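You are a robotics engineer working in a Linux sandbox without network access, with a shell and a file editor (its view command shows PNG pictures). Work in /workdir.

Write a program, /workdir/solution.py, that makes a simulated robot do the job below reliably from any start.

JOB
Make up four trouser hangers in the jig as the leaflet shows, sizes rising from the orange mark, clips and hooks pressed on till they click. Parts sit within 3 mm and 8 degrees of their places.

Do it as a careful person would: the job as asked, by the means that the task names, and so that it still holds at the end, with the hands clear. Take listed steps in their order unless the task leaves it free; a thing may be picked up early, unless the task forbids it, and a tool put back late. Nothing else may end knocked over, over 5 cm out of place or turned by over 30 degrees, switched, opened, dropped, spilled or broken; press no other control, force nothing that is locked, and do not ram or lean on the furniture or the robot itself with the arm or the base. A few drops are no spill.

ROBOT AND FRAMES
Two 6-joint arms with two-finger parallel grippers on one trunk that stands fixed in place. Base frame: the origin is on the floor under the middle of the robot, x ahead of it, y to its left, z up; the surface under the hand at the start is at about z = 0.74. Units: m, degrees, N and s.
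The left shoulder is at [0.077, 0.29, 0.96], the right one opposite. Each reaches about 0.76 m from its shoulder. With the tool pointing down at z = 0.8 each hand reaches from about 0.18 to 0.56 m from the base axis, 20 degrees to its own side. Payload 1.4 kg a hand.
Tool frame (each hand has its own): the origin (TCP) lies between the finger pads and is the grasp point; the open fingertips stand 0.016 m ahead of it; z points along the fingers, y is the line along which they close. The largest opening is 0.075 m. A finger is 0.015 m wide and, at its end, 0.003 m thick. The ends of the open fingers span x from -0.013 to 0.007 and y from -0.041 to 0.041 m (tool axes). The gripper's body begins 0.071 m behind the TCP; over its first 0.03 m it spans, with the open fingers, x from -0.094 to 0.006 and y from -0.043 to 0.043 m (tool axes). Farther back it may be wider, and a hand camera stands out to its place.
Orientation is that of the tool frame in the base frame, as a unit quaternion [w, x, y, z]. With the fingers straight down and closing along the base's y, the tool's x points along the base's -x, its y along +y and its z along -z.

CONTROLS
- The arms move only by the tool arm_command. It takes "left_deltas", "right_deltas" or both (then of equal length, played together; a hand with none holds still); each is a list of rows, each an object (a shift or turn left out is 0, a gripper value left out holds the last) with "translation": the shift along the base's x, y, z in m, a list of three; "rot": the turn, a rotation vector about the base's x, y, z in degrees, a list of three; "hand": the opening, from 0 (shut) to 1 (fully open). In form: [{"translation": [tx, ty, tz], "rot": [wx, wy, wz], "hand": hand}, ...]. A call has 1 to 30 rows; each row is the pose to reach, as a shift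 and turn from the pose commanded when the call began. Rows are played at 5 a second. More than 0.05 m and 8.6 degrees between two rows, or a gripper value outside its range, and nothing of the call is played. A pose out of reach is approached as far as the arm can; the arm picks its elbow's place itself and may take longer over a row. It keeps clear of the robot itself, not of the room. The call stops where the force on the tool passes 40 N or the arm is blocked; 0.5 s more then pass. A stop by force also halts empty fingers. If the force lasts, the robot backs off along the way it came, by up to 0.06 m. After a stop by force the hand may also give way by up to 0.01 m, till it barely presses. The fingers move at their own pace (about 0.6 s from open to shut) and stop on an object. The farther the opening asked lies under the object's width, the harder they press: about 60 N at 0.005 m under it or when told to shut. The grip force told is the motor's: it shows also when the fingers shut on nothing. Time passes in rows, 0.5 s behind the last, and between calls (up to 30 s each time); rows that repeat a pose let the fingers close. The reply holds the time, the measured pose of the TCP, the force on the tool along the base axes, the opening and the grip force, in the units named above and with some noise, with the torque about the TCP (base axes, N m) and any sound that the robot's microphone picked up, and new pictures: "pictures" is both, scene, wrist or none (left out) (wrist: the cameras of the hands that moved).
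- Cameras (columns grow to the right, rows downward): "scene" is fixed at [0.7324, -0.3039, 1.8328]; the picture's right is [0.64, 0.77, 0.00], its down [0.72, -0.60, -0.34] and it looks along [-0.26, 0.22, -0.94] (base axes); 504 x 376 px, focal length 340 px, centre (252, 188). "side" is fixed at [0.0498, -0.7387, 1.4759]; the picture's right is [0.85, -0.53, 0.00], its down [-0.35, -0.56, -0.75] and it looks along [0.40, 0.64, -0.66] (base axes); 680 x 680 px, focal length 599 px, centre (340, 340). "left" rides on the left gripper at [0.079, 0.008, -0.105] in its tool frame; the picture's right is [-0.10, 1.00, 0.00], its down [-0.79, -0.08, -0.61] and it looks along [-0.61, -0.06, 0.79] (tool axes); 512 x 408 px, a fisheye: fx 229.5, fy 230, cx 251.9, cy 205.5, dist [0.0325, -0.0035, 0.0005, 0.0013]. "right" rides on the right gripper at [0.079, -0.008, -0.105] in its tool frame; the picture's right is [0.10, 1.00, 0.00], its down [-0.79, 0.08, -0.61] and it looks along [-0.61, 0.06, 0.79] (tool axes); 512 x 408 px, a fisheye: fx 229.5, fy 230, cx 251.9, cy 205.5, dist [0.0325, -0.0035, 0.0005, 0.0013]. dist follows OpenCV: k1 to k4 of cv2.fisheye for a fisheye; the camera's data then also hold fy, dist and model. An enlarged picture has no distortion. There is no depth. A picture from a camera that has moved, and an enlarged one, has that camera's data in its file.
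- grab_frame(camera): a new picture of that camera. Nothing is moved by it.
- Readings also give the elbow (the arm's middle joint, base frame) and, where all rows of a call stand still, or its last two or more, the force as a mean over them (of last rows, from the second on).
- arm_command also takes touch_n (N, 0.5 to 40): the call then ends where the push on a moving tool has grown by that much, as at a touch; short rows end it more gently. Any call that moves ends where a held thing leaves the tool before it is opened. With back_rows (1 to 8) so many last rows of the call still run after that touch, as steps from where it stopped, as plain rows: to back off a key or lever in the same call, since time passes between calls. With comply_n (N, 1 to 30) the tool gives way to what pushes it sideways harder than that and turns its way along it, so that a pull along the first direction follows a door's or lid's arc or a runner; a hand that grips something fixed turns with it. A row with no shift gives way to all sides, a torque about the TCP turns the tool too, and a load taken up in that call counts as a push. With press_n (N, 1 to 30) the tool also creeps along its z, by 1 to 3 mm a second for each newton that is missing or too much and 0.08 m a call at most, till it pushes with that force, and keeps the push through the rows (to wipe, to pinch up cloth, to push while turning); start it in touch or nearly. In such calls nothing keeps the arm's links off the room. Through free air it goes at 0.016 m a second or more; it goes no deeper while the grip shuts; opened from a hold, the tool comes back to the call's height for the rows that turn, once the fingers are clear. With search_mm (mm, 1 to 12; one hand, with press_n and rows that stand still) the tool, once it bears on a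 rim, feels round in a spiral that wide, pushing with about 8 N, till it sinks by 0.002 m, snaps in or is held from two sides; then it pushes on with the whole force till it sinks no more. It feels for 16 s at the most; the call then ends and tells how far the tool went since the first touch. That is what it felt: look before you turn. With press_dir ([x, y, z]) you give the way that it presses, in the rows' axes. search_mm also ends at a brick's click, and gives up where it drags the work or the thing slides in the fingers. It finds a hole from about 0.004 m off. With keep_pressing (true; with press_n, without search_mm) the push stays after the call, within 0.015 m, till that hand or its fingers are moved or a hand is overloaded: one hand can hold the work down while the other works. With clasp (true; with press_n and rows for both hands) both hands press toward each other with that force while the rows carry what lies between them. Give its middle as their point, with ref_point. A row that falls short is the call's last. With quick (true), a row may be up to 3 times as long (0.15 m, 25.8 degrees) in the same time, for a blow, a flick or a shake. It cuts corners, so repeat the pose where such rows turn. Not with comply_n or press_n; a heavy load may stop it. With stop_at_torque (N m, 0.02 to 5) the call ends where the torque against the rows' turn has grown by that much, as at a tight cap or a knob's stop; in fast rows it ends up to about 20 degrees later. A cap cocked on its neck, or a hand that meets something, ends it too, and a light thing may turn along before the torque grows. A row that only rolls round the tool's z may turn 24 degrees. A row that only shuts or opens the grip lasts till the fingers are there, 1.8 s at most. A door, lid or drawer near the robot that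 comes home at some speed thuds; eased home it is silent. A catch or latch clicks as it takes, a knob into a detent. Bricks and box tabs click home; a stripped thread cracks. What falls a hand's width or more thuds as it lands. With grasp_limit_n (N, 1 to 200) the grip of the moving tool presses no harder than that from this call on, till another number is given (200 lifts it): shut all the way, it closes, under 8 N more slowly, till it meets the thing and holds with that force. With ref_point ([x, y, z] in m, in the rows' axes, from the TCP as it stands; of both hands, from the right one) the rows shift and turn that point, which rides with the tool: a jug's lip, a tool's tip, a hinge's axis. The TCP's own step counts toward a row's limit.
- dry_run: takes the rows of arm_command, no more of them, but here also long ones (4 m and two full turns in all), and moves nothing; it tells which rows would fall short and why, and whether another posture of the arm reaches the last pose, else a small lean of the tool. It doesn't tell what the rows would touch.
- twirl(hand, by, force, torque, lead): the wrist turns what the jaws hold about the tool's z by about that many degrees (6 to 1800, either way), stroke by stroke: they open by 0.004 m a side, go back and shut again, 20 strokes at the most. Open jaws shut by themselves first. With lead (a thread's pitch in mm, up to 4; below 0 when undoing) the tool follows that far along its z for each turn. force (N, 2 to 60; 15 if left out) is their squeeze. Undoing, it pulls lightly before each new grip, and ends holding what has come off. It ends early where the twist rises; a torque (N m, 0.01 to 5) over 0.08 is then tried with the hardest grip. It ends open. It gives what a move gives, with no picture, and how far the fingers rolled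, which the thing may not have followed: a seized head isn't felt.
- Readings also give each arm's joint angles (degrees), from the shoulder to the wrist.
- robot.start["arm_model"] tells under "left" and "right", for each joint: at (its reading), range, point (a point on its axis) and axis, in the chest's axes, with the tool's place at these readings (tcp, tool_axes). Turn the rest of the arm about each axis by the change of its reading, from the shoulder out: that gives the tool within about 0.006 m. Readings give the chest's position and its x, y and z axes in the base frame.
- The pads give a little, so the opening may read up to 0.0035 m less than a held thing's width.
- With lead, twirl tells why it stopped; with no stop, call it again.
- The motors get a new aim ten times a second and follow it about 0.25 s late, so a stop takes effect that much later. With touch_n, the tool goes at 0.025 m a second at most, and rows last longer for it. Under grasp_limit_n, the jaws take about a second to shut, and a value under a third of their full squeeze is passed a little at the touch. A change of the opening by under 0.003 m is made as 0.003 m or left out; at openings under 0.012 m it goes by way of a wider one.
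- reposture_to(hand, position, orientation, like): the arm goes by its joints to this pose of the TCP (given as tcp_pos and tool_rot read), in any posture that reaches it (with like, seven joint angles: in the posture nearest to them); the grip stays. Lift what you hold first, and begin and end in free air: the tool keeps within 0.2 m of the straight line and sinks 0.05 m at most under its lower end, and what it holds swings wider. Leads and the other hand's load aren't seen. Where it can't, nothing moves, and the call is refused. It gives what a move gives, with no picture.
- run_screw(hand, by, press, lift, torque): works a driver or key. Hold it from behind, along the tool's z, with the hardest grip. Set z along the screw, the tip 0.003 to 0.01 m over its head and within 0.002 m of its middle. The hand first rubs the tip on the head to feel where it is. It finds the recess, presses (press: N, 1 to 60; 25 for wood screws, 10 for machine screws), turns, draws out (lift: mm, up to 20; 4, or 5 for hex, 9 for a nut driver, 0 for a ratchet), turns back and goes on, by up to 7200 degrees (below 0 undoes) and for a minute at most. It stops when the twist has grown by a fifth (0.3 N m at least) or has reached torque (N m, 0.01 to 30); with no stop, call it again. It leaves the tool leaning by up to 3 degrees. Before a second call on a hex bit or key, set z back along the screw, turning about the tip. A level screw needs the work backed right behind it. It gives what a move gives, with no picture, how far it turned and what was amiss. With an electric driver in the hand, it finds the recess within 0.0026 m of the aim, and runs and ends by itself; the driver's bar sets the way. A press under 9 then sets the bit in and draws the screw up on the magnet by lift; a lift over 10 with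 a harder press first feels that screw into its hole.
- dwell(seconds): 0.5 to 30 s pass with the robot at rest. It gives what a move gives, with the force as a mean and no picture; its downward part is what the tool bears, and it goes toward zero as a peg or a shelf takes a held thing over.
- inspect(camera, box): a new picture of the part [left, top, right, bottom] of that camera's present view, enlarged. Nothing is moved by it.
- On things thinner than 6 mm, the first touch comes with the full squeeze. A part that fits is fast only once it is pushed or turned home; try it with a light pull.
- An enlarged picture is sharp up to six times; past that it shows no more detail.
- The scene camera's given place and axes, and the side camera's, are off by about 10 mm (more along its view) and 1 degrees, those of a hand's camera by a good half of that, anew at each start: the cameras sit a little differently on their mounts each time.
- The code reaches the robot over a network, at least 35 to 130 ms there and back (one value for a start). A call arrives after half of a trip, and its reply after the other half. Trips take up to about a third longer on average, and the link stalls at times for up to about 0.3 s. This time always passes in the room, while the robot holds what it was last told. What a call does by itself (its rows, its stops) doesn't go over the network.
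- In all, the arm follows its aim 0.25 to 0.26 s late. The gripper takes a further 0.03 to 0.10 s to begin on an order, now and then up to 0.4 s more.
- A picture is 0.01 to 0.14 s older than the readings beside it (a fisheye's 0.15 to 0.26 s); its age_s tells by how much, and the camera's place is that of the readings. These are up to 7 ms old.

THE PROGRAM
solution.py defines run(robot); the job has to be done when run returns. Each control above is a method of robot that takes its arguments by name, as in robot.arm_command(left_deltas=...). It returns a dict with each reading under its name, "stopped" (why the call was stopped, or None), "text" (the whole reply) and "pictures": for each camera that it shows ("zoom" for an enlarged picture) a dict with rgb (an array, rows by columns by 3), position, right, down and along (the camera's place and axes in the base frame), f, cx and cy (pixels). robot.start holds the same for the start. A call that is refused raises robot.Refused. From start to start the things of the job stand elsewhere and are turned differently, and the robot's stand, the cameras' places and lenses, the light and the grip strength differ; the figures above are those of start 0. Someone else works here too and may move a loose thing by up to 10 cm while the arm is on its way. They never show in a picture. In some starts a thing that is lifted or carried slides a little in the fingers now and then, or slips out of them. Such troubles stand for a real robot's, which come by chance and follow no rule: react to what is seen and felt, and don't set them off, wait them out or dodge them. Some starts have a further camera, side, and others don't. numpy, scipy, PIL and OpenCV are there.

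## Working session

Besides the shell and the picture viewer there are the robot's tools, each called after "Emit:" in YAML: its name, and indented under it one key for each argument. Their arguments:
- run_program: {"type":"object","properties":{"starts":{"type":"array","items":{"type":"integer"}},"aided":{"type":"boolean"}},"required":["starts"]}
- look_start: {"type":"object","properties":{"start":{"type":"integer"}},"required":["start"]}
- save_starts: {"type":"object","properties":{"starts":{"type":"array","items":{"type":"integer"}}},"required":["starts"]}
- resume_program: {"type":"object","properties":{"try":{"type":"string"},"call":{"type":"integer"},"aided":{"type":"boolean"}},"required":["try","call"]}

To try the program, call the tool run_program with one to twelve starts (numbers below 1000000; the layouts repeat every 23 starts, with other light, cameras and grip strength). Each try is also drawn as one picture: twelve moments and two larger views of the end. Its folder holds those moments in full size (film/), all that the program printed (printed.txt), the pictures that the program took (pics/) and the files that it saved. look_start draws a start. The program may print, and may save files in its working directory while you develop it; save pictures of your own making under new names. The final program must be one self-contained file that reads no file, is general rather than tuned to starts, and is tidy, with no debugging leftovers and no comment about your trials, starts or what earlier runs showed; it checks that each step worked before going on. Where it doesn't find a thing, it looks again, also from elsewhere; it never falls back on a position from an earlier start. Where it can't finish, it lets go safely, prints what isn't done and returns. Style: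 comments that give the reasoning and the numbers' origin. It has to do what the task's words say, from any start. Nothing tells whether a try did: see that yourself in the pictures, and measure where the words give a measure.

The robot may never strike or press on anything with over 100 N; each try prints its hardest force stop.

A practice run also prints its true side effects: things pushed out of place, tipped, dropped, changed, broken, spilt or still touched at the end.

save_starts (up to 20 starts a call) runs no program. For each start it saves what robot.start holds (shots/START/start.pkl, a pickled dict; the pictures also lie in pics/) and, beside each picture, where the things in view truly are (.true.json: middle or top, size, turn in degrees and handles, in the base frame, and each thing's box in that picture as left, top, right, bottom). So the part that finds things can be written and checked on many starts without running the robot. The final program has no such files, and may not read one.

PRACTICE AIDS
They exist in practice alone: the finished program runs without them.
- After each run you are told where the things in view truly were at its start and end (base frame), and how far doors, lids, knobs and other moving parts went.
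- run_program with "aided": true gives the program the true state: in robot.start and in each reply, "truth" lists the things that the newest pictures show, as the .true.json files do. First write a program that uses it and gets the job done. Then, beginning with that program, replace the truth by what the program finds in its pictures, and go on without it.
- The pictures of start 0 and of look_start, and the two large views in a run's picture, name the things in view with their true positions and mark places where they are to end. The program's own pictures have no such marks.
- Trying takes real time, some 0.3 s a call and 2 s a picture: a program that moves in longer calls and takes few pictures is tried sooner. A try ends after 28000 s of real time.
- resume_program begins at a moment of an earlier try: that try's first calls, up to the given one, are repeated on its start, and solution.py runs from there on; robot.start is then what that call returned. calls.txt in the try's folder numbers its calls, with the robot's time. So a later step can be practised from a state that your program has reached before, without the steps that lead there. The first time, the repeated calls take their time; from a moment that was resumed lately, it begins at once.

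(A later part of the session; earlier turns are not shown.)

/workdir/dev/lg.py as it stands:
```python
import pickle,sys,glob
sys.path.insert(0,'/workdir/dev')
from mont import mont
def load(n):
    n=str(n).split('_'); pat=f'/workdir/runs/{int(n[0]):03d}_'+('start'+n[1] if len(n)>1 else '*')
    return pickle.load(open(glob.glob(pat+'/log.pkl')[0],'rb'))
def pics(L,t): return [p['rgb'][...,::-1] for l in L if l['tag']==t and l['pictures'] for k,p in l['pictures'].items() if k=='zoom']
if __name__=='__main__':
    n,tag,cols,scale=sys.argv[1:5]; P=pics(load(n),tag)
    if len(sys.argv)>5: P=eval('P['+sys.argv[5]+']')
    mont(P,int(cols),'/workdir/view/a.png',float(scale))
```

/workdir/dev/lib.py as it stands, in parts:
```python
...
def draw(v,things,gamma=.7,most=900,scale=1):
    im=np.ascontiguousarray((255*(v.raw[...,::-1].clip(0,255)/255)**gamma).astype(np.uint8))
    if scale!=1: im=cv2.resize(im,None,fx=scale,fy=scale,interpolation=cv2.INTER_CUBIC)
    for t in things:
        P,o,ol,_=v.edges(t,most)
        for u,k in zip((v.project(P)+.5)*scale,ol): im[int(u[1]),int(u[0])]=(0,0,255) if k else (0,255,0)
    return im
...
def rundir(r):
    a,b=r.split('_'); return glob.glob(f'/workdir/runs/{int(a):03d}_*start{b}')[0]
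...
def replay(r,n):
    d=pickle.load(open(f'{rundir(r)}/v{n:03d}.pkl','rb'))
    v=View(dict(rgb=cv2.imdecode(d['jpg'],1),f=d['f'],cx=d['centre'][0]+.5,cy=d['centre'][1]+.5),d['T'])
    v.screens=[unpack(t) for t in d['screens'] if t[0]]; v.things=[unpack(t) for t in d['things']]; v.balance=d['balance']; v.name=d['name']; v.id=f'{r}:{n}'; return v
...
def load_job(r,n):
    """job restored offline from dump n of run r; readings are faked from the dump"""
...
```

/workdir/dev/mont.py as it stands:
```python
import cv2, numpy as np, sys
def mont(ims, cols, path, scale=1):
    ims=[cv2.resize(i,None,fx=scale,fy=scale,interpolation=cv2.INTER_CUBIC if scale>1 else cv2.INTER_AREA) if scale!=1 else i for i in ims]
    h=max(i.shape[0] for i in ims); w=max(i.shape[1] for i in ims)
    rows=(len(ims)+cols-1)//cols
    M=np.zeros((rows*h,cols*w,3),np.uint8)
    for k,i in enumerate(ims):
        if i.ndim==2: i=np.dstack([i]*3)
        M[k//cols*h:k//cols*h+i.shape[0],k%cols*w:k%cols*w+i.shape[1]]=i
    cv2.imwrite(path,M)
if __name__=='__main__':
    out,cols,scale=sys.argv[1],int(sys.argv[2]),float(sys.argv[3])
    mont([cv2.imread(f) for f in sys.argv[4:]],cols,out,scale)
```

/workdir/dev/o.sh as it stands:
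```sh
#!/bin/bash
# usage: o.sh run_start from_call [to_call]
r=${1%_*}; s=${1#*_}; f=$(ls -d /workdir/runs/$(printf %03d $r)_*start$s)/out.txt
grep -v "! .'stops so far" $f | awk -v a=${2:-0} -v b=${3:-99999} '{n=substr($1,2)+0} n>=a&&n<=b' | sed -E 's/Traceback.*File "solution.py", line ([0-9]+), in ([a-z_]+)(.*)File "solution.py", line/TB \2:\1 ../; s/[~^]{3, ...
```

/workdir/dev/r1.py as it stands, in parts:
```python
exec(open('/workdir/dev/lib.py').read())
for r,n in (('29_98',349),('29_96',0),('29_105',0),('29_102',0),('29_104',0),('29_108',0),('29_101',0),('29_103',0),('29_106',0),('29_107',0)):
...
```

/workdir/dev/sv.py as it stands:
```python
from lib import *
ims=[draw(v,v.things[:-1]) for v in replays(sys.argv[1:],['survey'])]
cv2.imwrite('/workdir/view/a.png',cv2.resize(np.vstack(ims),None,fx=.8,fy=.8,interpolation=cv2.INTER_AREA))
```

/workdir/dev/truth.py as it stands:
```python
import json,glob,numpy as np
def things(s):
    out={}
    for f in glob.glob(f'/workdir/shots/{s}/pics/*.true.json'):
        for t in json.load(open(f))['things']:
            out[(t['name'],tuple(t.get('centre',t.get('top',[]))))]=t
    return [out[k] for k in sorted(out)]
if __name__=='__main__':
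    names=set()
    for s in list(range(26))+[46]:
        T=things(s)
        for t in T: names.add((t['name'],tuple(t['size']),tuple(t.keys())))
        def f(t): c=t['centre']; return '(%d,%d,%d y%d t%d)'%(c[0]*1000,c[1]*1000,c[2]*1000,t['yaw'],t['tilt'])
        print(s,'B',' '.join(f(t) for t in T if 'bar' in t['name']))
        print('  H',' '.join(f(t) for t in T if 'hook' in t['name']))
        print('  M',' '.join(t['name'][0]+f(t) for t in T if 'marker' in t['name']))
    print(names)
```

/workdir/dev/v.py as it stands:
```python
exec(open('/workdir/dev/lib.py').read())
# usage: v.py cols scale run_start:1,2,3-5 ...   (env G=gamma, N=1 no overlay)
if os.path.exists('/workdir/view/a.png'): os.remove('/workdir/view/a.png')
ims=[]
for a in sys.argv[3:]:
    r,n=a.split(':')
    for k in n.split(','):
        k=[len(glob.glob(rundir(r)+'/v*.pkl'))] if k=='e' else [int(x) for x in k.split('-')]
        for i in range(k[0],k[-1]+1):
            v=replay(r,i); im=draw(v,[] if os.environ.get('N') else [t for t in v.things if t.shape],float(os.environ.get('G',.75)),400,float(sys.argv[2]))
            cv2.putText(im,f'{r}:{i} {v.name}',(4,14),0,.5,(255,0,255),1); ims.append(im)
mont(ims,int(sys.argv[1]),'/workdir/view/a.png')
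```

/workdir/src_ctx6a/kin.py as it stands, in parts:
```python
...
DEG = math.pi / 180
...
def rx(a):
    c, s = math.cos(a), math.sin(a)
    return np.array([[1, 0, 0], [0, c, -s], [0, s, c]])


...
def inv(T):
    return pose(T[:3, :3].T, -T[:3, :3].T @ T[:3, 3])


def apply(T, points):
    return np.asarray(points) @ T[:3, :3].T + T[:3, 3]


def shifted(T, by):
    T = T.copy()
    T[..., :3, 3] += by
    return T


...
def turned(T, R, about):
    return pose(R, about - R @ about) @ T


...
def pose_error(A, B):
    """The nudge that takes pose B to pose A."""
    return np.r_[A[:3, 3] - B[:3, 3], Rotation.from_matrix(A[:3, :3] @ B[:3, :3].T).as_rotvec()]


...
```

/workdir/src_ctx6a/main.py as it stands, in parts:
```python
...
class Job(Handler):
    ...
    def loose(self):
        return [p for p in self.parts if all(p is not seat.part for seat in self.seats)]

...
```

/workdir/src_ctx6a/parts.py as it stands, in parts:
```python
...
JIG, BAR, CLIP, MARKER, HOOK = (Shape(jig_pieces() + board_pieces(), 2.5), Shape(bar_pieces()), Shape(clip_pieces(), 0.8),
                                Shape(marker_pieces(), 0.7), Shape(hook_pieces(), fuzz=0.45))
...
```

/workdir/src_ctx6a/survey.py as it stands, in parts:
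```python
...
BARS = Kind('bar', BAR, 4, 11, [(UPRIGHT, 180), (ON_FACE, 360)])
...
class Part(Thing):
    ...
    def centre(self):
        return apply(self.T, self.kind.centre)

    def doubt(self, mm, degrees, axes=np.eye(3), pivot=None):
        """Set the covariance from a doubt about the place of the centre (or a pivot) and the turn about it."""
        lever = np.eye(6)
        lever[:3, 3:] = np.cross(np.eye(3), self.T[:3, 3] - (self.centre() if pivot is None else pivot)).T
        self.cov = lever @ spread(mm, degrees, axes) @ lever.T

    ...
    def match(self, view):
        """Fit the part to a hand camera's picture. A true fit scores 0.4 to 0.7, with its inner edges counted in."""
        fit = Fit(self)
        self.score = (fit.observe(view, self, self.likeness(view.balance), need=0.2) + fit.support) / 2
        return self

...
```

View /workdir/view/a.png

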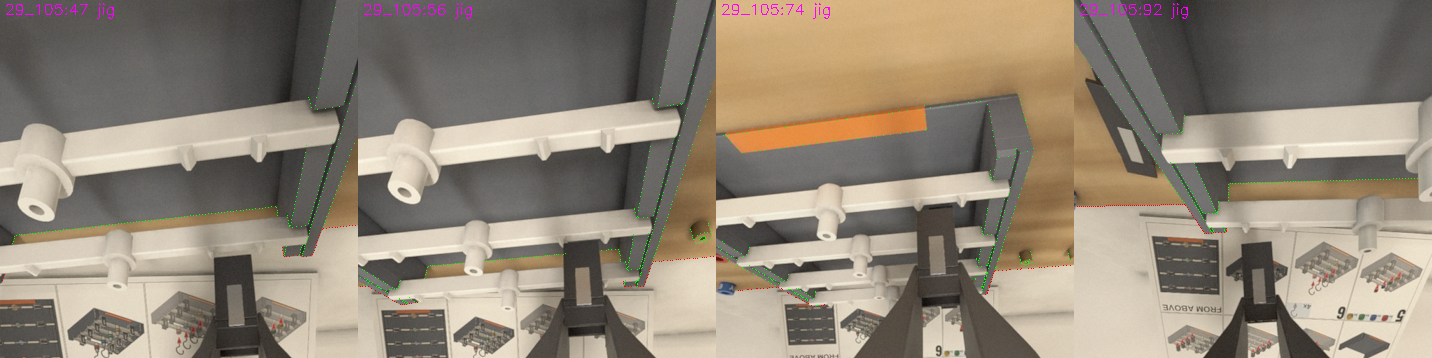

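```bash
cd /workdir; sed -n 20,40p dev/lib.py | cut -c1-200; cat src/survey.py | sed -n '/^class Kind/,/^def candidates/p' | head -130
```

```text
def unpack(t):
    K={k.name:k for k in KINDS}; o=Part(K[t[1]],t[2],t[3]) if t[1] else Thing(SH.get(t[0]),t[2],t[3]); o.prior0=t[4]; return o
def replay(r,n):
    d=pickle.load(open(f'{rundir(r)}/v{n:03d}.pkl','rb'))
    v=View(dict(rgb=cv2.imdecode(d['jpg'],1),f=d['f'],cx=d['centre'][0]+.5,cy=d['centre'][1]+.5),d['T'])
    v.screens=[unpack(t) for t in d['screens'] if t[0]]; v.things=[unpack(t) for t in d['things']]; v.balance=d['balance']; v.name=d['name']; v.id=f'{r}:{n}'; return v
def replays(runs,names=None,kind=None):
    for r in runs:
        for f in sorted(glob.glob(rundir(r)+'/v*.pkl')):
            d=pickle.load(open(f,'rb'))
            if (not names or d['name'] in names) and (not kind or (d['things'] and kind in (d['things'][0][1] or ''))): yield replay(r,int(f[-7:-4]))
from mont import mont
def load_job(r,n):
    """job restored offline from dump n of run r; readings are faked from the dump"""
    import types
    d=pickle.load(open(f'{rundir(r)}/d{n:04d}.pkl','rb')); st={}
    for s,q,g in zip(('left','right'),d['q'],d['gaps']):
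        sg=-1 if s=='left' else 1; a=q/DEG
        st[s+'_joint angles']=[sg*a[0],a[1],0,a[2],a[3],sg*a[4]+90,sg*a[5]]; st[s+'_tcp_pos']=fk(s,q)[:3,3]; st[s+'_finger_gap']=g
    src=open('/workdir/exp/dbg.py').read(); exec(src[src.index('def restore'):src.index('def final_look')],globals())
    job=restore(types.SimpleNamespace(start=st),d); return job,job.seats[d['seat']]
class Kind:
    def __init__(self, name, shape, count, centre, rests):
        self.name, self.shape, self.count, self.rests = name, shape, count, rests
        self.centre, self.stands = np.array([0, 0, centre / 1000]), []


UPRIGHT, ON_FACE, ON_BACK, ON_SIDE = np.eye(3), ry(90 * DEG), ry(-90 * DEG), rx(90 * DEG)
BARS = Kind('bar', BAR, 4, 11, [(UPRIGHT, 180), (ON_FACE, 360)])
CLIPS = Kind('clip', CLIP, 8, 29, [(ON_FACE, 360), (ON_SIDE, 360)])
MARKERS = [Kind(f'{colour} marker', MARKER, 1, 8, [(UPRIGHT, 1), (ON_FACE, 180), (ry(35 * DEG), 360)])
           for colour in ('yellow', 'green', 'blue', 'red')]
HOOKS = Kind('hook', HOOK, 4, 38, [(ON_FACE, 360), (ON_BACK, 360)])
KINDS = [BARS, CLIPS, *MARKERS, HOOKS]
# Clips and hooks may also stand in their holders on the board.
CLIPS.stands = [pose(None, (x, y, 0)) for x, y in PEGS]
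HOOKS.stands = [pose(rz(yaw * DEG), (x, y, 0.002)) for x, y in SOCKETS for yaw in range(0, 360, 30)]


def table_balance(top, jig):
    """Channel gains that make the table just beside the board grey."""
    local = apply(inv(jig), top.ground[::4, ::4])
    outside = np.maximum(np.abs(local[..., 0] + 0.02) - 0.17, np.abs(local[..., 1]) - 0.43)
    colours = top.rgb[::4, ::4][(outside > 0.01) & (outside < 0.035) & top.covered[::4, ::4]] + 1
    return np.median(colours[:, 1:2] / colours, axis=0)


def skin(pieces, spacing):
    """Points all over the faces of convex pieces, about so far apart."""
    points = []
    for corners in pieces:
        for triangle in corners[ConvexHull(corners).simplices]:
            sides = np.linalg.norm(np.roll(triangle, 1, 0) - np.roll(triangle, 2, 0), axis=1)
            a, b, c = np.roll(triangle, -np.argmax(sides), 0)
            u, v = np.meshgrid(*(np.linspace(0, 1, int(np.linalg.norm(p - a) / spacing * 1.3) + 2) for p in (b, c)))
            points.append(a + np.c_[u.ravel(), v.ravel()][(u + v).ravel() < 1.0001] @ [b - a, c - a])
    points = np.vstack([*pieces, *points])
    return points[np.unique(np.rint(points / spacing) @ [1, 1e4, 1e8], return_index=True)[1]]


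for each in KINDS:
    each.skin = skin(each.shape.pieces, 0.0015)
    each.coarse = skin(each.shape.pieces, 0.004)


class Part(Thing):
    def __init__(self, kind, T, cov=None):
        super().__init__(kind.shape, T, cov)
        self.kind, self.score, self.troubles = kind, 0.0, 0

    def centre(self):
        return apply(self.T, self.kind.centre)

    def doubt(self, mm, degrees, axes=np.eye(3), pivot=None):
        """Set the covariance from a doubt about the place of the centre (or a pivot) and the turn about it."""
        lever = np.eye(6)
        lever[:3, 3:] = np.cross(np.eye(3), self.T[:3, 3] - (self.centre() if pivot is None else pivot)).T
        self.cov = lever @ spread(mm, degrees, axes) @ lever.T

    def let_rest(self, jig):
        """Tilt and lower the part as its weight would, on the ground under it."""
        centre = self.centre()
        points = apply(self.T, self.kind.coarse)
        slopes = np.linspace(-1, 1, 25) * np.abs(np.linspace(-1, 1, 25)) * 0.3
        slopes = np.array([(a, b) for a in slopes for b in slopes])
        lift = ((ground(jig, points) - points[:, 2]) - slopes @ (points - centre)[:, :2].T).max(1)
        k = np.argmin(lift + 0.001 * np.linalg.norm(slopes, axis=1))
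        self.T = pose(rot([slopes[k, 1], -slopes[k, 0], 0]), centre + [0, 0, lift[k]]) @ pose(None, -centre) @ self.T

    def likeness(self, balance):
        """A function that tells how well the colours within and beyond an edge suit this part's outline."""
        def coloured(inside, outside):
            # Gloss pales a marker's colour toward its rim, so only the change across the edge counts.
            change = sum(w * (a - b) for w, a, b in zip(self.kind.hue, tints(inside), tints(outside)))
            return 0.1 + 0.9 * ramp(change, -0.02, 0.1)

        def grey(inside, outside):
            within, beyond = (colour_share(self.kind.name, rgb * balance) for rgb in (inside, outside))
            return 0.1 + 0.9 * ramp(within - beyond, -0.5, 0) * ramp(within, 0, 0.5)

        return darker_inside if self.shape is CLIP else coloured if self.shape is MARKER else grey

    def match(self, view):
        """Fit the part to a hand camera's picture. A true fit scores 0.4 to 0.7, with its inner edges counted in."""
        fit = Fit(self)
        self.score = (fit.observe(view, self, self.likeness(view.balance), need=0.2) + fit.support) / 2
        return self

    def adopt(self, fitted, view):
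        self.T, self.cov, self.score = fitted.T, fitted.cov, fitted.score
        if self.shape is MARKER and print_upright(view, self) < -0.1:
            say('NOTE flipped', self.kind.name)  #D
            self.T = self.flipped()

    def flipped(self):
        return turned(self.T, rot(math.pi * self.T[:3, 0]), apply(self.T, (0, 0, 0.028 if self.shape is CLIP else 0.008)))


def label(size):
    """The print on a third of a marker's wall, unrolled at 4 pixels a millimetre: a digit and a Y, 8 mm high."""
    band = np.zeros((56, 92), np.float32)
    for sign, left, width in ((str(size), 0, 24), ('Y', 26, 29)):
        big = cv2.putText(np.zeros((140, 140), np.uint8), sign, (20, 115), cv2.FONT_HERSHEY_SIMPLEX, 4, 255, 4)
        big = cv2.dilate(big, np.ones((11, 11), np.uint8))
        x, y, w, h = cv2.boundingRect(big)
        band[12:44, left:left + width] = cv2.resize(big[y:y + h, x:x + w], (width, 32), interpolation=cv2.INTER_AREA)
    return cv2.GaussianBlur(np.tile(band, 3), (0, 0), 1)


for each, size, hue in zip(MARKERS, (2, 4, 6, 8), ((-0.3, 1), (-1, 0.3), (-0.7, -0.7), (1, -0.2))):
    each.label, each.hue = label(size), hue


def print_upright(view, marker):
    """Some 0.2 to 0.4 if a marker's print is the way up that it is thought to be, as much below zero if it is not."""
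    eye = apply(inv(marker.T), view.T[:3, 3]) - marker.kind.centre
    if abs(unit(eye)[2]) > 0.88:
        return 0.0
    turn, z = np.meshgrid(math.atan2(eye[1], eye[0]) + np.arange(-44, 44) / 44, np.arange(55.5, 8, -1) / 4000)
    points = apply(marker.T, np.dstack([0.011 * np.cos(turn), 0.011 * np.sin(turn), z]))
    if view.hidden(points[::4, ::4].reshape(-1, 3)).mean() > 0.2 or not view.inside(view.project(points)).all():
        return 0.0
    light = np.log(view.sample(view.raw, view.project(points)) + 6)
    # The print is black on yellow and white on the other colours.
    ink = -light.max(2) if marker.kind is MARKERS[0] else light.min(2)
    ink = (ink - np.percentile(ink, 10, axis=0)).astype(np.float32)
    up, down = (cv2.matchTemplate(marker.kind.label, a.copy(), cv2.TM_CCOEFF_NORMED).max() for a in (ink, ink[::-1, ::-1]))
    return float(up - down) * (max(up, down) > 0.6)


def overlap(a, b):
```

```bash
cd /workdir/dev; cat > r2.py <<'EOF'
exec(open('/workdir/dev/lib.py').read())
job,seat=load_job('29_105',204); S=job.seats[0]; ims=[]
for n in (47,56,92):
    v=replay('29_105',n); v.screens+=v.things; v.screens=[s for s in v.screens if not (s.shape is BAR and np.linalg.norm(s.T[:3,3]-S.T[:3,3])<.01)]
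    T=[]
    for a in (0,-1,-2,-3,-4):
      for y in(-4,0,4):
        p=Part(BARS,shifted(turned(S.T,rx(a*DEG),apply(S.T,(0,.115,0))),Y*y/1000)); p.doubt(2,(1,3,.7)); T.append(p.match(v))
    p=max(T,key=lambda p:p.score); print(n,round(p.score,2),pose_error(p.T,S.T)*U); ims.append(draw(v,[p],scale=1.3))
cv2.imwrite('../view/a.png',np.hstack([cv2.resize(i,(640,640)) for i in ims[1:]]))
EOF
python3 r2.py; sed -n '200,206p' ../runs/029_start105/calls.txt | cut -c1-100
```

```text
47 0.59 [ 0.32  0.73  0.09 -0.17 -1.16 -0.35]
56 0.53 [ 0.67  0.82  0.19  0.12 -1.97  0.06]
92 0.56 [ 0.15  0.26  0.49  0.14 -1.94  0.11]
200 345.5 s arm_command
201 346.5 s arm_command
202 347.4 s arm_command
203 349.4 s arm_command
204 351.2 s arm_command
205 355.4 s arm_command
206 355.4 s inspect
```

View /workdir/view/a.png

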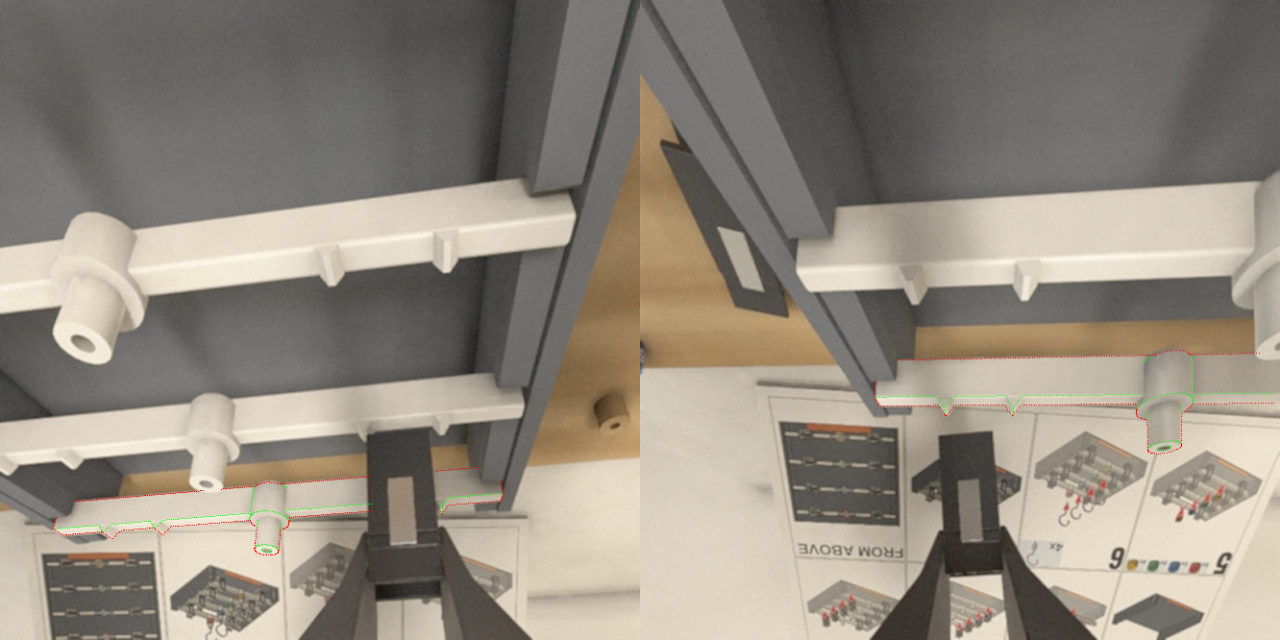

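```bash
cd /workdir; W=150 dev/o.sh 29_101 60 100 | grep -v " held \|closed" | head -14; echo; W=150 dev/o.sh 29_101 485 520 | head -16; python3 dev/v.py 4 0.7 29_101:20,21,116,117,118,119,120,122
```

```text
c60 p16 examine clip [33 49 49 33] [-0.8 1.2 -0.3] at [-201.7 -20.4 4.7] [-0.9 -0.3 0.1] 0.4
c62 p17 examine clip [58 58 38 38] [-2 -0 0] at [-171.2 -144.3 9.1] [-1 -0 0] 0.3
c65 p18 examine clip [53 53 32 32] [-2.6 0.3 0.1] at [-184.3 -86.5 9] [-1 0 0] 0.1
c67 p19 examine blue marker [85 84] [-0.4 -1.3 -0.4] at [170.3 -326.8 0.8] [-1 0 0] -0.3
c67 p20 === bring out clip 20
c69 p20 examine clip [47 48 32 31] [-1.2 0.9 -0.6] at [-202.9 -19.5 4.1] [-0.9 -0.3 0.1] 1.2
c69 p21 route lay 24.4 L hold[0 0 28] w56 y-9 l-6 t-4
c72 p21 pre clip [0 0] [0 0 0] [0 0 0]
c72 p22 TROUBLE a clip is not where it was pick<take_up<bring_out
c76 p22 examine clip [46 51 32 38] [0.8 -0.5 -0.6] at [-202.2 -20.1 3.5] [-1 -0.2 0] -3.2
c76 p23 route lay 24.2 R hold[0 0 28] w56 y6 l-12 t-2
c79 p23 pre clip [0 12] [0 0 0] [0 0 0]
c79 p24 TROUBLE a clip is not where it was pick<take_up<bring_out
c83 p24 examine clip [49 48 34 35] [0.9 -0.7 0.9] at [-201.3 -20.7 4.4] [-1 -0.3 0.1] -0.6

c486 p116 === right clip 1
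c488 p116 examine clip [47 50 33 32] [-0.7 2.8 0.1] at [-202 -17.9 4.5] [-0.9 -0.3 0.1] 0.6
c488 p117 route pass 18.3 L hold[0 0 28] w56 y1 l-5 t5
c491 p117 pre clip [0 0] [0 0 0] [0 0 0]
c491 p118 TROUBLE a clip is not where it was pick<take_up
c495 p118 examine clip [48 49 33 32] [-0.6 -1.8 -0.4] at [-202.6 -19.8 4.1] [-0.9 -0.3 0.1] 1.1
c495 p119 route pass 20.5 L hold[0 0 28] w56 y1 l-5 t5
c497 p119 pre clip [0 0] [0 0 0] [0 0 0]
c497 p120 TROUBLE a clip is not where it was pick<take_up
c501 p120 examine clip [47 48 34 33] [0.3 -0.1 -0.7] at [-202.3 -19.8 3.4] [-1 -0.3 0.1] -1.8
c501 p121 TROUBLE no hand can take a clip as it lies take_up
c505 p121 examine clip [43 18 22 28] [0.8 1.1 1.5] at [-201.5 -18.7 4.9] [-1 -0.3 0.1] 0.0
c505 p122 route pass 20.8 R hold[0 0 28] w56 y0 l-6 t0
c508 p122 pre clip [0 0] [0 0 0] [0 0 0]
c508 p123 TROUBLE a clip is not where it was pick<take_up
c512 p123 examine clip [43 43 29 28 31 19] [-0.9 -1.9 -0.2] at [-202.4 -20.6 4.7] [-1 -0.3 0.1] 0.7
```

View /workdir/view/a.png

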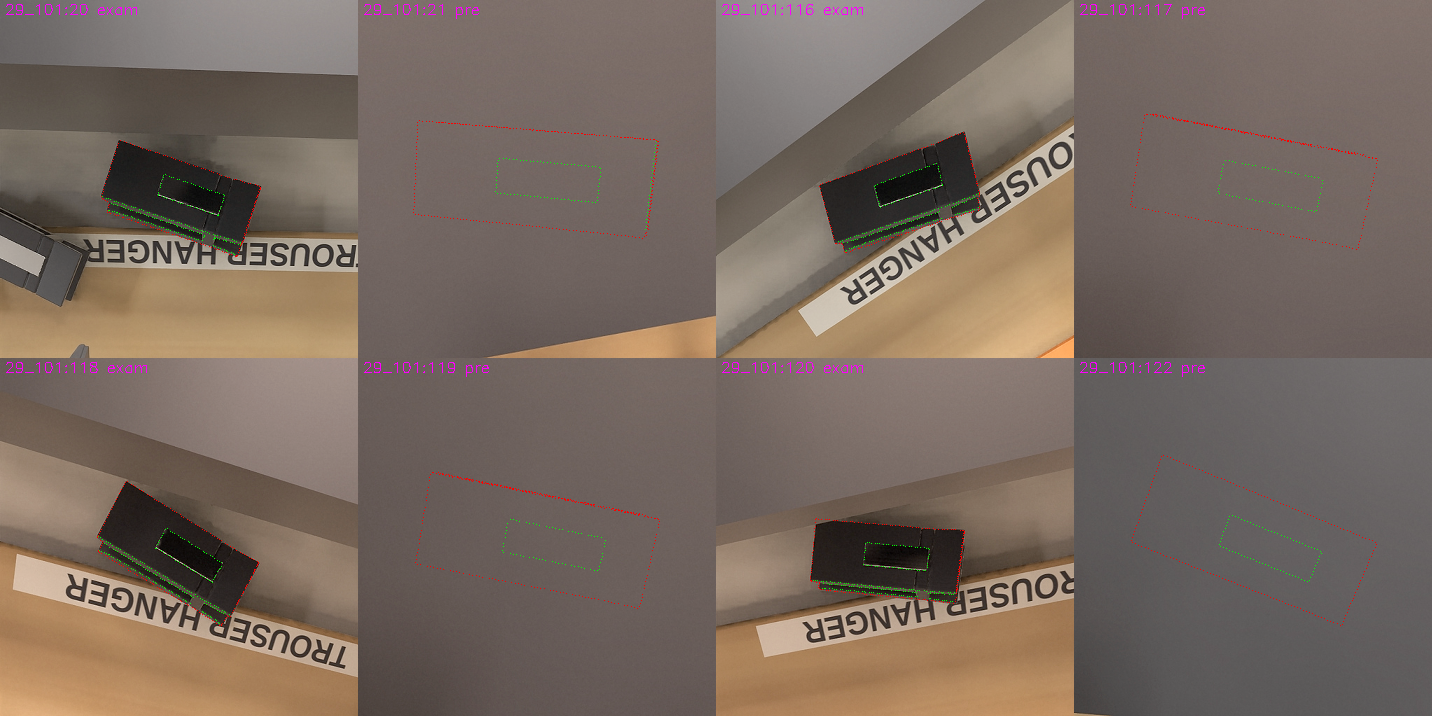

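```bash
cd /workdir; W=140 dev/o.sh 29_103 462 600 | grep -v " held \|closed\|press \|hop\|down\|jig \|poke\|seated" | head -28; echo; W=140 dev/o.sh 29_106 735 770 | grep -v "closed" | head -22
```

```text
c462 p96 examine clip [62 62 38 38] [-2.9 -1.3 0.3] at [-159.9 -165.6 9.5] [-1 0 0.1] -0.3
c462 p97 route pass 4.2 L hold[0 0 24] w22 y-165 l20 t-1
c466 p97 pre clip [57 57] [0.9 1.4 -0.6] [-1.2 2.1 -0.2]
c472 p99 step pass 2.6 R hold[0 0 45] w22
c487 p99 candidate clip 0.39
c490 p99 examine clip [34 32] [-7.4 0.7 1.8] at [-299.9 117.7 0.8] [-0.9 -0.4 0] -1.8
c492 p100 candidate clip 0.6
c494 p100 examine clip [64 66 43 41] [0.7 -2.1 -1] at [18.8 -242.8 9] [-1 -0 0] -0.4
c496 p101 examine clip [55 60 39 38] [-0 0.2 -0.3] at [18.7 -242.6 8.7] [-1 -0.1 0] -1.5
c496 p102 route pass 3.1 R hold[0 0 10] w22 y-4 l14 t4
c498 p102 pre clip [60 61] [-0.1 1 -0.9] [-2.8 1.2 0.9]
c505 p104 step pass 2.5 L hold[0 0 45] w22
c508 p104 offer clip [63 63] [0.5 -0.4 -0.1] [0.4 -0 -0.1]
c516 p106 step fit 0.0 L hold[0 0 45] w22 y0 l24 t0
c520 p108 target bar [78 77] [-0.2 -0.6 -0.2] [0 -0.4 0]
c529 p109 check_seat clip [51 51] [-0.4 -0.8 1.2] [-0 0 -0.7]
c552 p110 check_seat clip [55 55] [0.1 0.3 0.4] [-0 -0 1.1]
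c562 p111 ! ['heard: snap']
c564 p111 === right clip 1
c566 p111 examine clip [0 0] [0 0 0] at [79.3 -298.5 9.2] [-1 0 0.1] -0.5
c566 p112 TROUBLE a clip is not where it was take_up
c581 p112 candidate clip 0.45
c583 p112 examine clip [27 11 22 13] [-6.2 -2.2 -1.2] at [105.7 -42 11.5] [-0.9 -0.3 -0] -5.4
c583 p113 candidate clip 0.41
c585 p113 examine clip [18 40 23 39] [-8.3 7.6 0.2] at [103.2 -91.3 13] [-1 -0.1 -0] -1.8
c587 p114 examine clip [40 34 33 20] [0.5 -1.4 0] at [103.8 -92.7 13] [-1 -0.1 -0] -2.0
c587 p115 TROUBLE no hand can take a clip as it lies take_up
c591 p115 examine clip [33 20 35 19] [3.5 -1.2 0.3] at [107.3 -93.9 13.3] [-1 -0 -0] -0.5

c741 p157 held hook [65 65] [-1 -0.3 -1.2] [-0.2 -0.2 0.1]
c741 p158 step fit 1.1 R hold[0 0 26] w15 y149 l-30 t0
c743 p158 ! ['heard: thud' 'stopped in (right hand): the held thing left the tool
c743 p158 TROUBLE the right arm was stopped (stopped in row 13 (right hand): the held thing left the tool; the commanded pose is now the mea
c748 p158 candidate hook 0.58
c750 p158 examine hook [61 62] [0.5 0.3 -1] at [-119.7 -147.9 5.1] [1 0 -0.1] -2.4
c752 p159 examine hook [62 61] [-0.4 -0.8 -0.8] at [-120.1 -148.7 4.3] [1 0 -0.1] -2.8
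c752 p160 route pass 9.1 R hold[0 0 26] w15 y-38 l-14 t0
c754 p160 pre hook [68 68] [-0.7 0.2 -0] [0 0.1 0.1]
c760 p161 held hook [67 67] [0.1 0.1 0.6] [1.6 0.3 0.6]
c760 p162 step pass 7.7 L hold[0 11 90] w4
c762 p162 ! ['heard: thud' 'stopped in (right hand): the held thing left the tool
c762 p162 TROUBLE the right arm was stopped (stopped in row 24 (right hand): the held thing left the tool; the commanded pose is now the mea
c763 p162 ! ['heard: thud']
c764 p162 ! ['heard: thud']
```

```bash
cd /workdir; W=140 dev/o.sh 29_107 925 1100 | grep  "===\|route\|step\|TROUBLE\|!\|examine\| pre " | head -40
```

```text
c926 p178 ! ['heard: snap']
c929 p178 === hook 3
c931 p178 examine hook [76 75] [0.1 -1 -0] at [156.6 249.4 -0.3] [1 0.1 0.1] -0.8
c931 p179 route pass 6.5 L hold[0 1 93] w4 y-57 l45 t0
c933 p179 pre hook [44 43] [1.4 0.9 -0.3] [-0.2 0.5 0.5]
c935 p180 ! ['stopped in (left hand): the force on the tool passed its limit at 48 N
c935 p180 TROUBLE the hand did not get to its grasp close_on<pick<take_up
c939 p180 examine hook [56 54] [0.9 -0 -0.5] at [141.4 418.4 3.5] [1 0 -0.2] -1.3
c939 p181 route pass 8.5 L hold[0 -19 78] w4 y56 l35 t0
c941 p181 pre hook [52 53] [-0.4 2.1 1] [-0.2 0.3 1]
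c948 p183 step pass 4.7 R hold[0 0 26] w15
c949 p183 TROUBLE there is no free path travel<hand_over
c951 p184 step pass 6.7 R hold[0 0 26] w15
c952 p184 TROUBLE there is no free path travel<hand_over
c954 p185 step pass 8.7 R hold[0 0 26] w15
c955 p185 TROUBLE there is no free path travel<hand_over
c957 p186 step pass 10.7 R hold[0 0 26] w15
c958 p186 TROUBLE there is no free path travel<hand_over
c960 p187 step pass 12.7 R hold[0 0 26] w15
c961 p187 TROUBLE there is no free path travel<hand_over
c963 p188 step pass 14.7 R hold[0 0 26] w15
c964 p188 TROUBLE there is no free path travel<hand_over
c966 p189 step lay 16.3 L hold[0 -19 78] w4 y-33 l46 t7
c974 p189 examine hook [56 55] [2.2 -0 -1.1] at [-136.2 179.6 5.3] [1 -0 -0.1] -1.1
c974 p190 route pass 7.3 R hold[0 0 26] w15 y-19 l20 t0
c976 p190 pre hook [57 57] [1.3 -0.8 0.4] [0.1 0.2 -0.3]
c982 p192 step pass 6.9 L hold[0 20 72] w4
c983 p192 ! ['stopped in (right hand): the held thing left the tool
c983 p192 TROUBLE the right arm was stopped (stopped in row 22 (right hand): the held thing left the tool; the commanded pose is now the mea
c991 p192 examine hook [63 65] [1.8 2.5 -1] at [-48.5 216.9 5.4] [-1 -0.1 -0] -1.5
c1033 p193 examine hook [69 68] [-1.1 2.6 -0.2] at [-49.5 219.6 5.2] [-1 -0.2 -0] -2.0
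c1033 p194 route pass 11.1 L hold[0 0 26] w15 y-76 l14 t0
c1035 p194 pre hook [59 56] [1.5 -2.2 -0] [-0.7 -0.8 0.1]
c1041 p196 step pass 10.6 R hold[0 -20 75] w4
c1051 p198 step pass 6.9 L hold[0 0 26] w15
c1062 p200 step fit 4.2 L hold[0 0 26] w15 y-90 l54 t0
c1078 p203 ! ['heard: snap']
c1081 p203 === hook 2
c1083 p203 examine hook [73 70] [-0.3 2 0.2] at [157.7 252.3 -0.4] [1 0.1 0.1] -0.8
c1083 p204 route pass 6.2 L hold[0 1 93] w4 y-57 l35 t0
```

```bash
cd /workdir; W=230 dev/o.sh 29_107 948 949 | cut -c1-230; W=130 dev/o.sh 29_107 1083 1421 | grep  "===\|route\|step\|TROUBLE\|!\| pre \|jig" | head -34; python3 dev/v.py 4 0.7 29_107:178,179,204,e
```

```text
c948 p182 held hook [58 59] [-2.5 -0.1 -0.4] [-1.4 -4.1 -2.3]
c948 p183 step pass 4.7 R hold[0 0 26] w15
c949 p183 nopath right [6 67.8 37.8 73.5 -26.7 95.4] [36.9 47.6 122.7 -78.1 -65.6 -103.4] [array([17.4 332  168.9]) array([36.3 6.4 103])]
c949 p183 TROUBLE there is no free path travel<hand_over
c1083 p204 route pass 6.2 L hold[0 1 93] w4 y-57 l35 t0
c1085 p204 pre hook [48 47] [0.3 -2.1 0.6] [-0.1 0.3 0.1]
c1088 p205 ! ['stopped in (left hand): the force on the tool passed its limit at 43 N
c1088 p205 TROUBLE the hand did not get to its grasp close_on<pick<take_up
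c1092 p206 route pass 6.9 L hold[0 -12 89] w4 y-18 l29 t0
c1094 p206 pre hook [52 51] [0.8 2.4 -0] [0.6 0.6 0.4]
c1097 p207 TROUBLE the hand did not get to its grasp close_on<pick<take_up
c1100 p207 TROUBLE the left arm fell short travel<look_down<examine<take_up
c1104 p208 route pass 7.0 L hold[0 13 88] w4 y-95 l20 t14
c1106 p208 pre hook [68 68] [-0.8 -0 -1.4] [0.9 -1 0.4]
c1107 p209 ! ['stopped in (left hand): the force on the tool passed its limit at 49 N
c1107 p209 TROUBLE the left arm was stopped (stopped in row 5 (left hand): the force on the tool passed its limit at 49 N (the rea
c1111 p210 route pass 7.3 L hold[0 13 88] w4 y84 l9 t-14
c1114 p210 pre hook [62 62] [-1.6 2 -0.3] [-0.1 1.2 -0.1]
c1116 p211 ! ['stopped in (left hand): the force on the tool passed its limit at 44 N
c1116 p211 TROUBLE the hand did not get to its grasp close_on<pick<take_up
c1120 p212 route pass 8.4 L hold[0 20 76] w4 y45 l29 t0
c1122 p212 pre hook [61 61] [-0.6 1.3 0.1] [0.6 1.3 -0]
c1127 p213 TROUBLE the fingers did not close on the part as planned close_on<pick<take_up
c1132 p214 route pass 8.2 L hold[0 1 93] w4 y-58 l29 t0
c1134 p214 pre hook [57 55] [-0.4 -2.9 0.3] [0.8 0.9 -0.1]
c1137 p215 ! ['stopped in (left hand): the force on the tool passed its limit at 44 N
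c1137 p215 TROUBLE the hand did not get to its grasp close_on<pick<take_up
c1141 p216 route pass 8.4 L hold[0 0 26] w15 y35 l45 t0
c1143 p216 pre hook [60 61] [-0.1 3.2 0.9] [-0.4 -0.5 0.2]
c1150 p218 step pass 7.0 R hold[0 -9 91] w4
c1161 p220 step pass 3.3 L hold[0 0 26] w15
c1172 p222 step fit 0.9 L hold[0 0 26] w15 y76 l-19 t0
c1175 p222 jig left 0.1 [0 0 0 0 0 0] 0
c1240 p227 TROUBLE a hook is not in its seat check_seat<fit
c1361 p229 TROUBLE no hand can take a hook as it lies take_up
c1365 p230 route pass 14.4 L hold[0 0 73] w44 y-102 l23 t12
c1367 p230 pre hook [40 39] [1.4 3.1 -0.4] [-0.7 -1.1 -2.4]
c1368 p231 ! ['stopped in (left hand): the force on the tool passed its limit at 48 N
```

View /workdir/view/a.png

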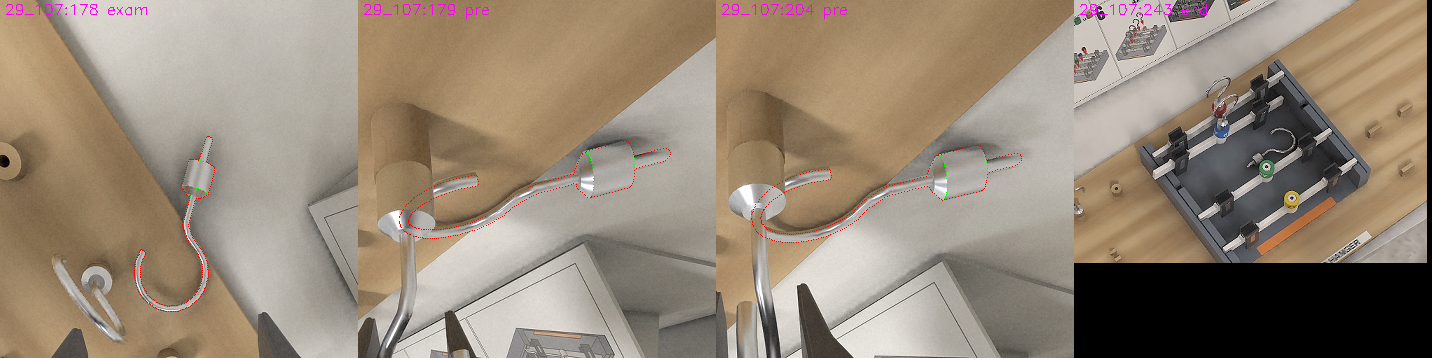

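```bash
cd /workdir/dev; cat > r3.py <<'EOF'
exec(open('/workdir/dev/lib.py').read())
r,n=sys.argv[1],int(sys.argv[2]); n=max(int(f[-8:-4]) for f in glob.glob(rundir(r)+'/d*.pkl') if int(f[-8:-4])<=n)
job,seat=load_job(r,n); print(n,seat.name)
for p in job.loose(): print(p.kind.name,apply(inv(job.jig),p.centre())*1000,p.T[2,:3],round(p.score,2))
EOF
python3 r3.py 29_107 929; cd ..; W=200 dev/o.sh 29_107 10 75 | grep "survey\|examine\|cand"| head -8; python3 dev/sv.py 29_107; sed -n '/^def overlap/,$p' src/survey.py
```

```text
929 hook 3
hook [140.49 418.4    4.04] [ 0.98  0.08 -0.19] 0.52
hook [156.55 250.32  -0.31] [0.99 0.08 0.1 ] 0.7
c28 p1 survey ba71 ba70 ba70 ba64 cl70 cl70 cl68 cl67 cl65 cl61 cl58 cl56 ye71 gr69 bl70 re51 ho56 ho49 ho39 ho27
c60 p14 examine hook [52 51 28] [-0.3 1.8 -0.6] at [140.5 418.4 4] [1 0.1 -0.2] -0.8
c62 p15 examine hook [70 71] [-4.4 1.2 0.8] at [156.6 250.3 -0.3] [1 0.1 0.1] -0.7
c64 p16 examine hook [6 4] [0 0 0] at [150.1 -375.5 4.3] [-1 0.2 -0] -3.1
def overlap(a, b):
    """The share of part a that, seen from above, lies on part b."""
    if np.linalg.norm(a.centre() - b.centre()) > 0.25:
        return 0
    tree = cKDTree(apply(b.T, b.kind.coarse)[:, :2])
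    return np.mean(tree.query(apply(a.T, a.kind.coarse)[:, :2])[0] < 0.003)


def find_parts(top, jig, wanted, allowed, most=30):
    """The parts of the wanted kinds that a view from above may show, the likeliest first."""
    found = []
    for kind in wanted:
        for score, T in candidates(top, kind, allowed, 4 if kind.count == 1 else most):
            part = Part(kind, T)
            seen = part.centre()
            part.let_rest(jig)
            sight = seen - top.T[:3, 3]
            part.T[:2, 3] += sight[:2] * (part.centre()[2] - seen[2]) / sight[2]
            part.doubt((2, 2, 1), (1, 1, 1) if kind is BARS else (4, 4, 3))
            part.score = math.sqrt(score * Fit(part).observe(top, part, part.likeness(top.balance), need=0.2))
            found.append(part)
        for T in kind.stands:
            part = Part(kind, jig @ T, spread((2, 2, 1), (1.5, 1.5, 10)))
            if top.inside(top.project(apply(part.T, kind.shape.corners))).all():
                part.score = 0.85 * Fit(part).observe(top, part, part.likeness(top.balance), need=0.2)
                found.append(part)
    kept = []
    for part in sorted(found, key=lambda p: -p.score):
        if all(overlap(part, other) < 0.2 for other in kept):
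            kept.append(part)
    return kept
```

View /workdir/view/a.png

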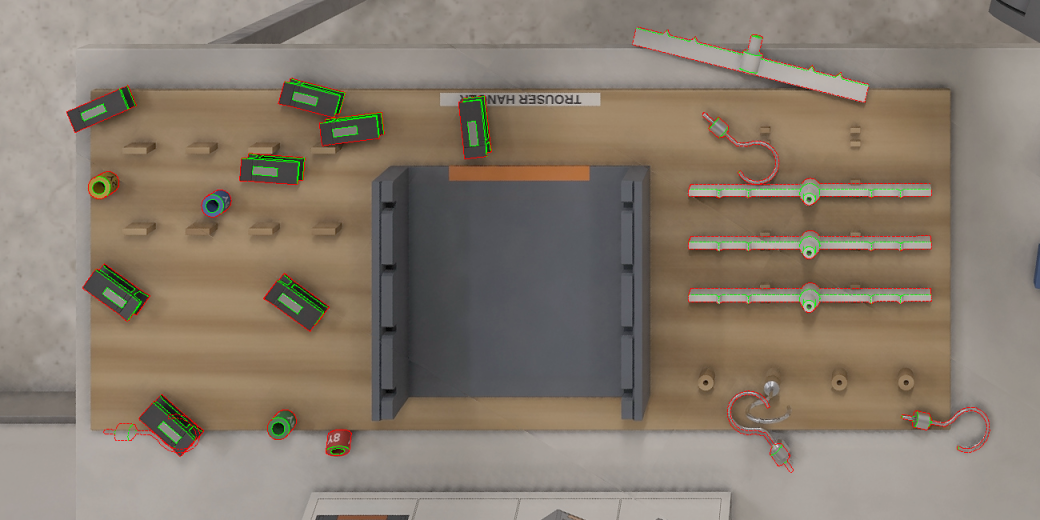

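```bash
cd /workdir; cat > dev/drops.py <<'EOF'
import glob,re,sys,collections
N=collections.Counter()
for f in sorted(glob.glob('/workdir/runs/0[2-9]*_start*/out.txt')):
    if int(f.split('/')[3][:3])<int(sys.argv[1]): continue
    L=open(f).read().split('\n'); last=''; step=''; out=[]; seat=''; k=0
    for l in L:
        if '===' in l: seat=l.split('=== ')[1]
        if ' closed ' in l: last=l.split()[3:5]; N[last[1]]+=1; k+=1; step='lift'
        if ' step ' in l: step=l.split()[3]
        if 'TROUBLE' in l and ('left the tool' in l or 'left the fingers' in l): out.append(f"{l.split()[0]} #{k} {seat} w{last[1]}/{last[0]} {step} r{(re.findall('in row ([0-9]+)',l)+['-'])[0]}")
    if len(L)>300: print(f.split('/')[3],k,out)
print(N)
EOF
python3 dev/drops.py 20
```

```text
021_start11 34 []
021_start8 25 []
025_start0 28 []
025_start1 19 []
025_start20 32 []
025_start3 20 []
025_start5 9 []
025_start7 31 []
025_start8 30 []
029_start101 19 []
029_start102 41 ['c435 #17 right clip 3 w0.022/0.0215 pass r18']
029_start103 20 ['c473 #18 right clip 2 w0.022/0.0213 pass r6']
029_start104 35 []
029_start105 25 []
029_start106 36 ['c743 #30 hook 3 w0.015/0.0135 fit r13', 'c762 #31 hook 3 w0.015/0.0138 pass r24', 'c858 #34 hook 2 w0.004/0.003 pass r8']
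029_start107 43 ['c361 #13 left clip 2 w0.022/0.0211 pass r4', 'c832 #31 hook 4 w0.004/0.0051 pass r15', 'c983 #36 hook 3 w0.015/0.0133 pass r22']
029_start108 39 []
Counter({'0.022': 345, '0.012': 84, '0.015': 62, '0.004': 43, '0.017': 12, '0.044': 7, '0.018': 6, '0.056': 1})
```

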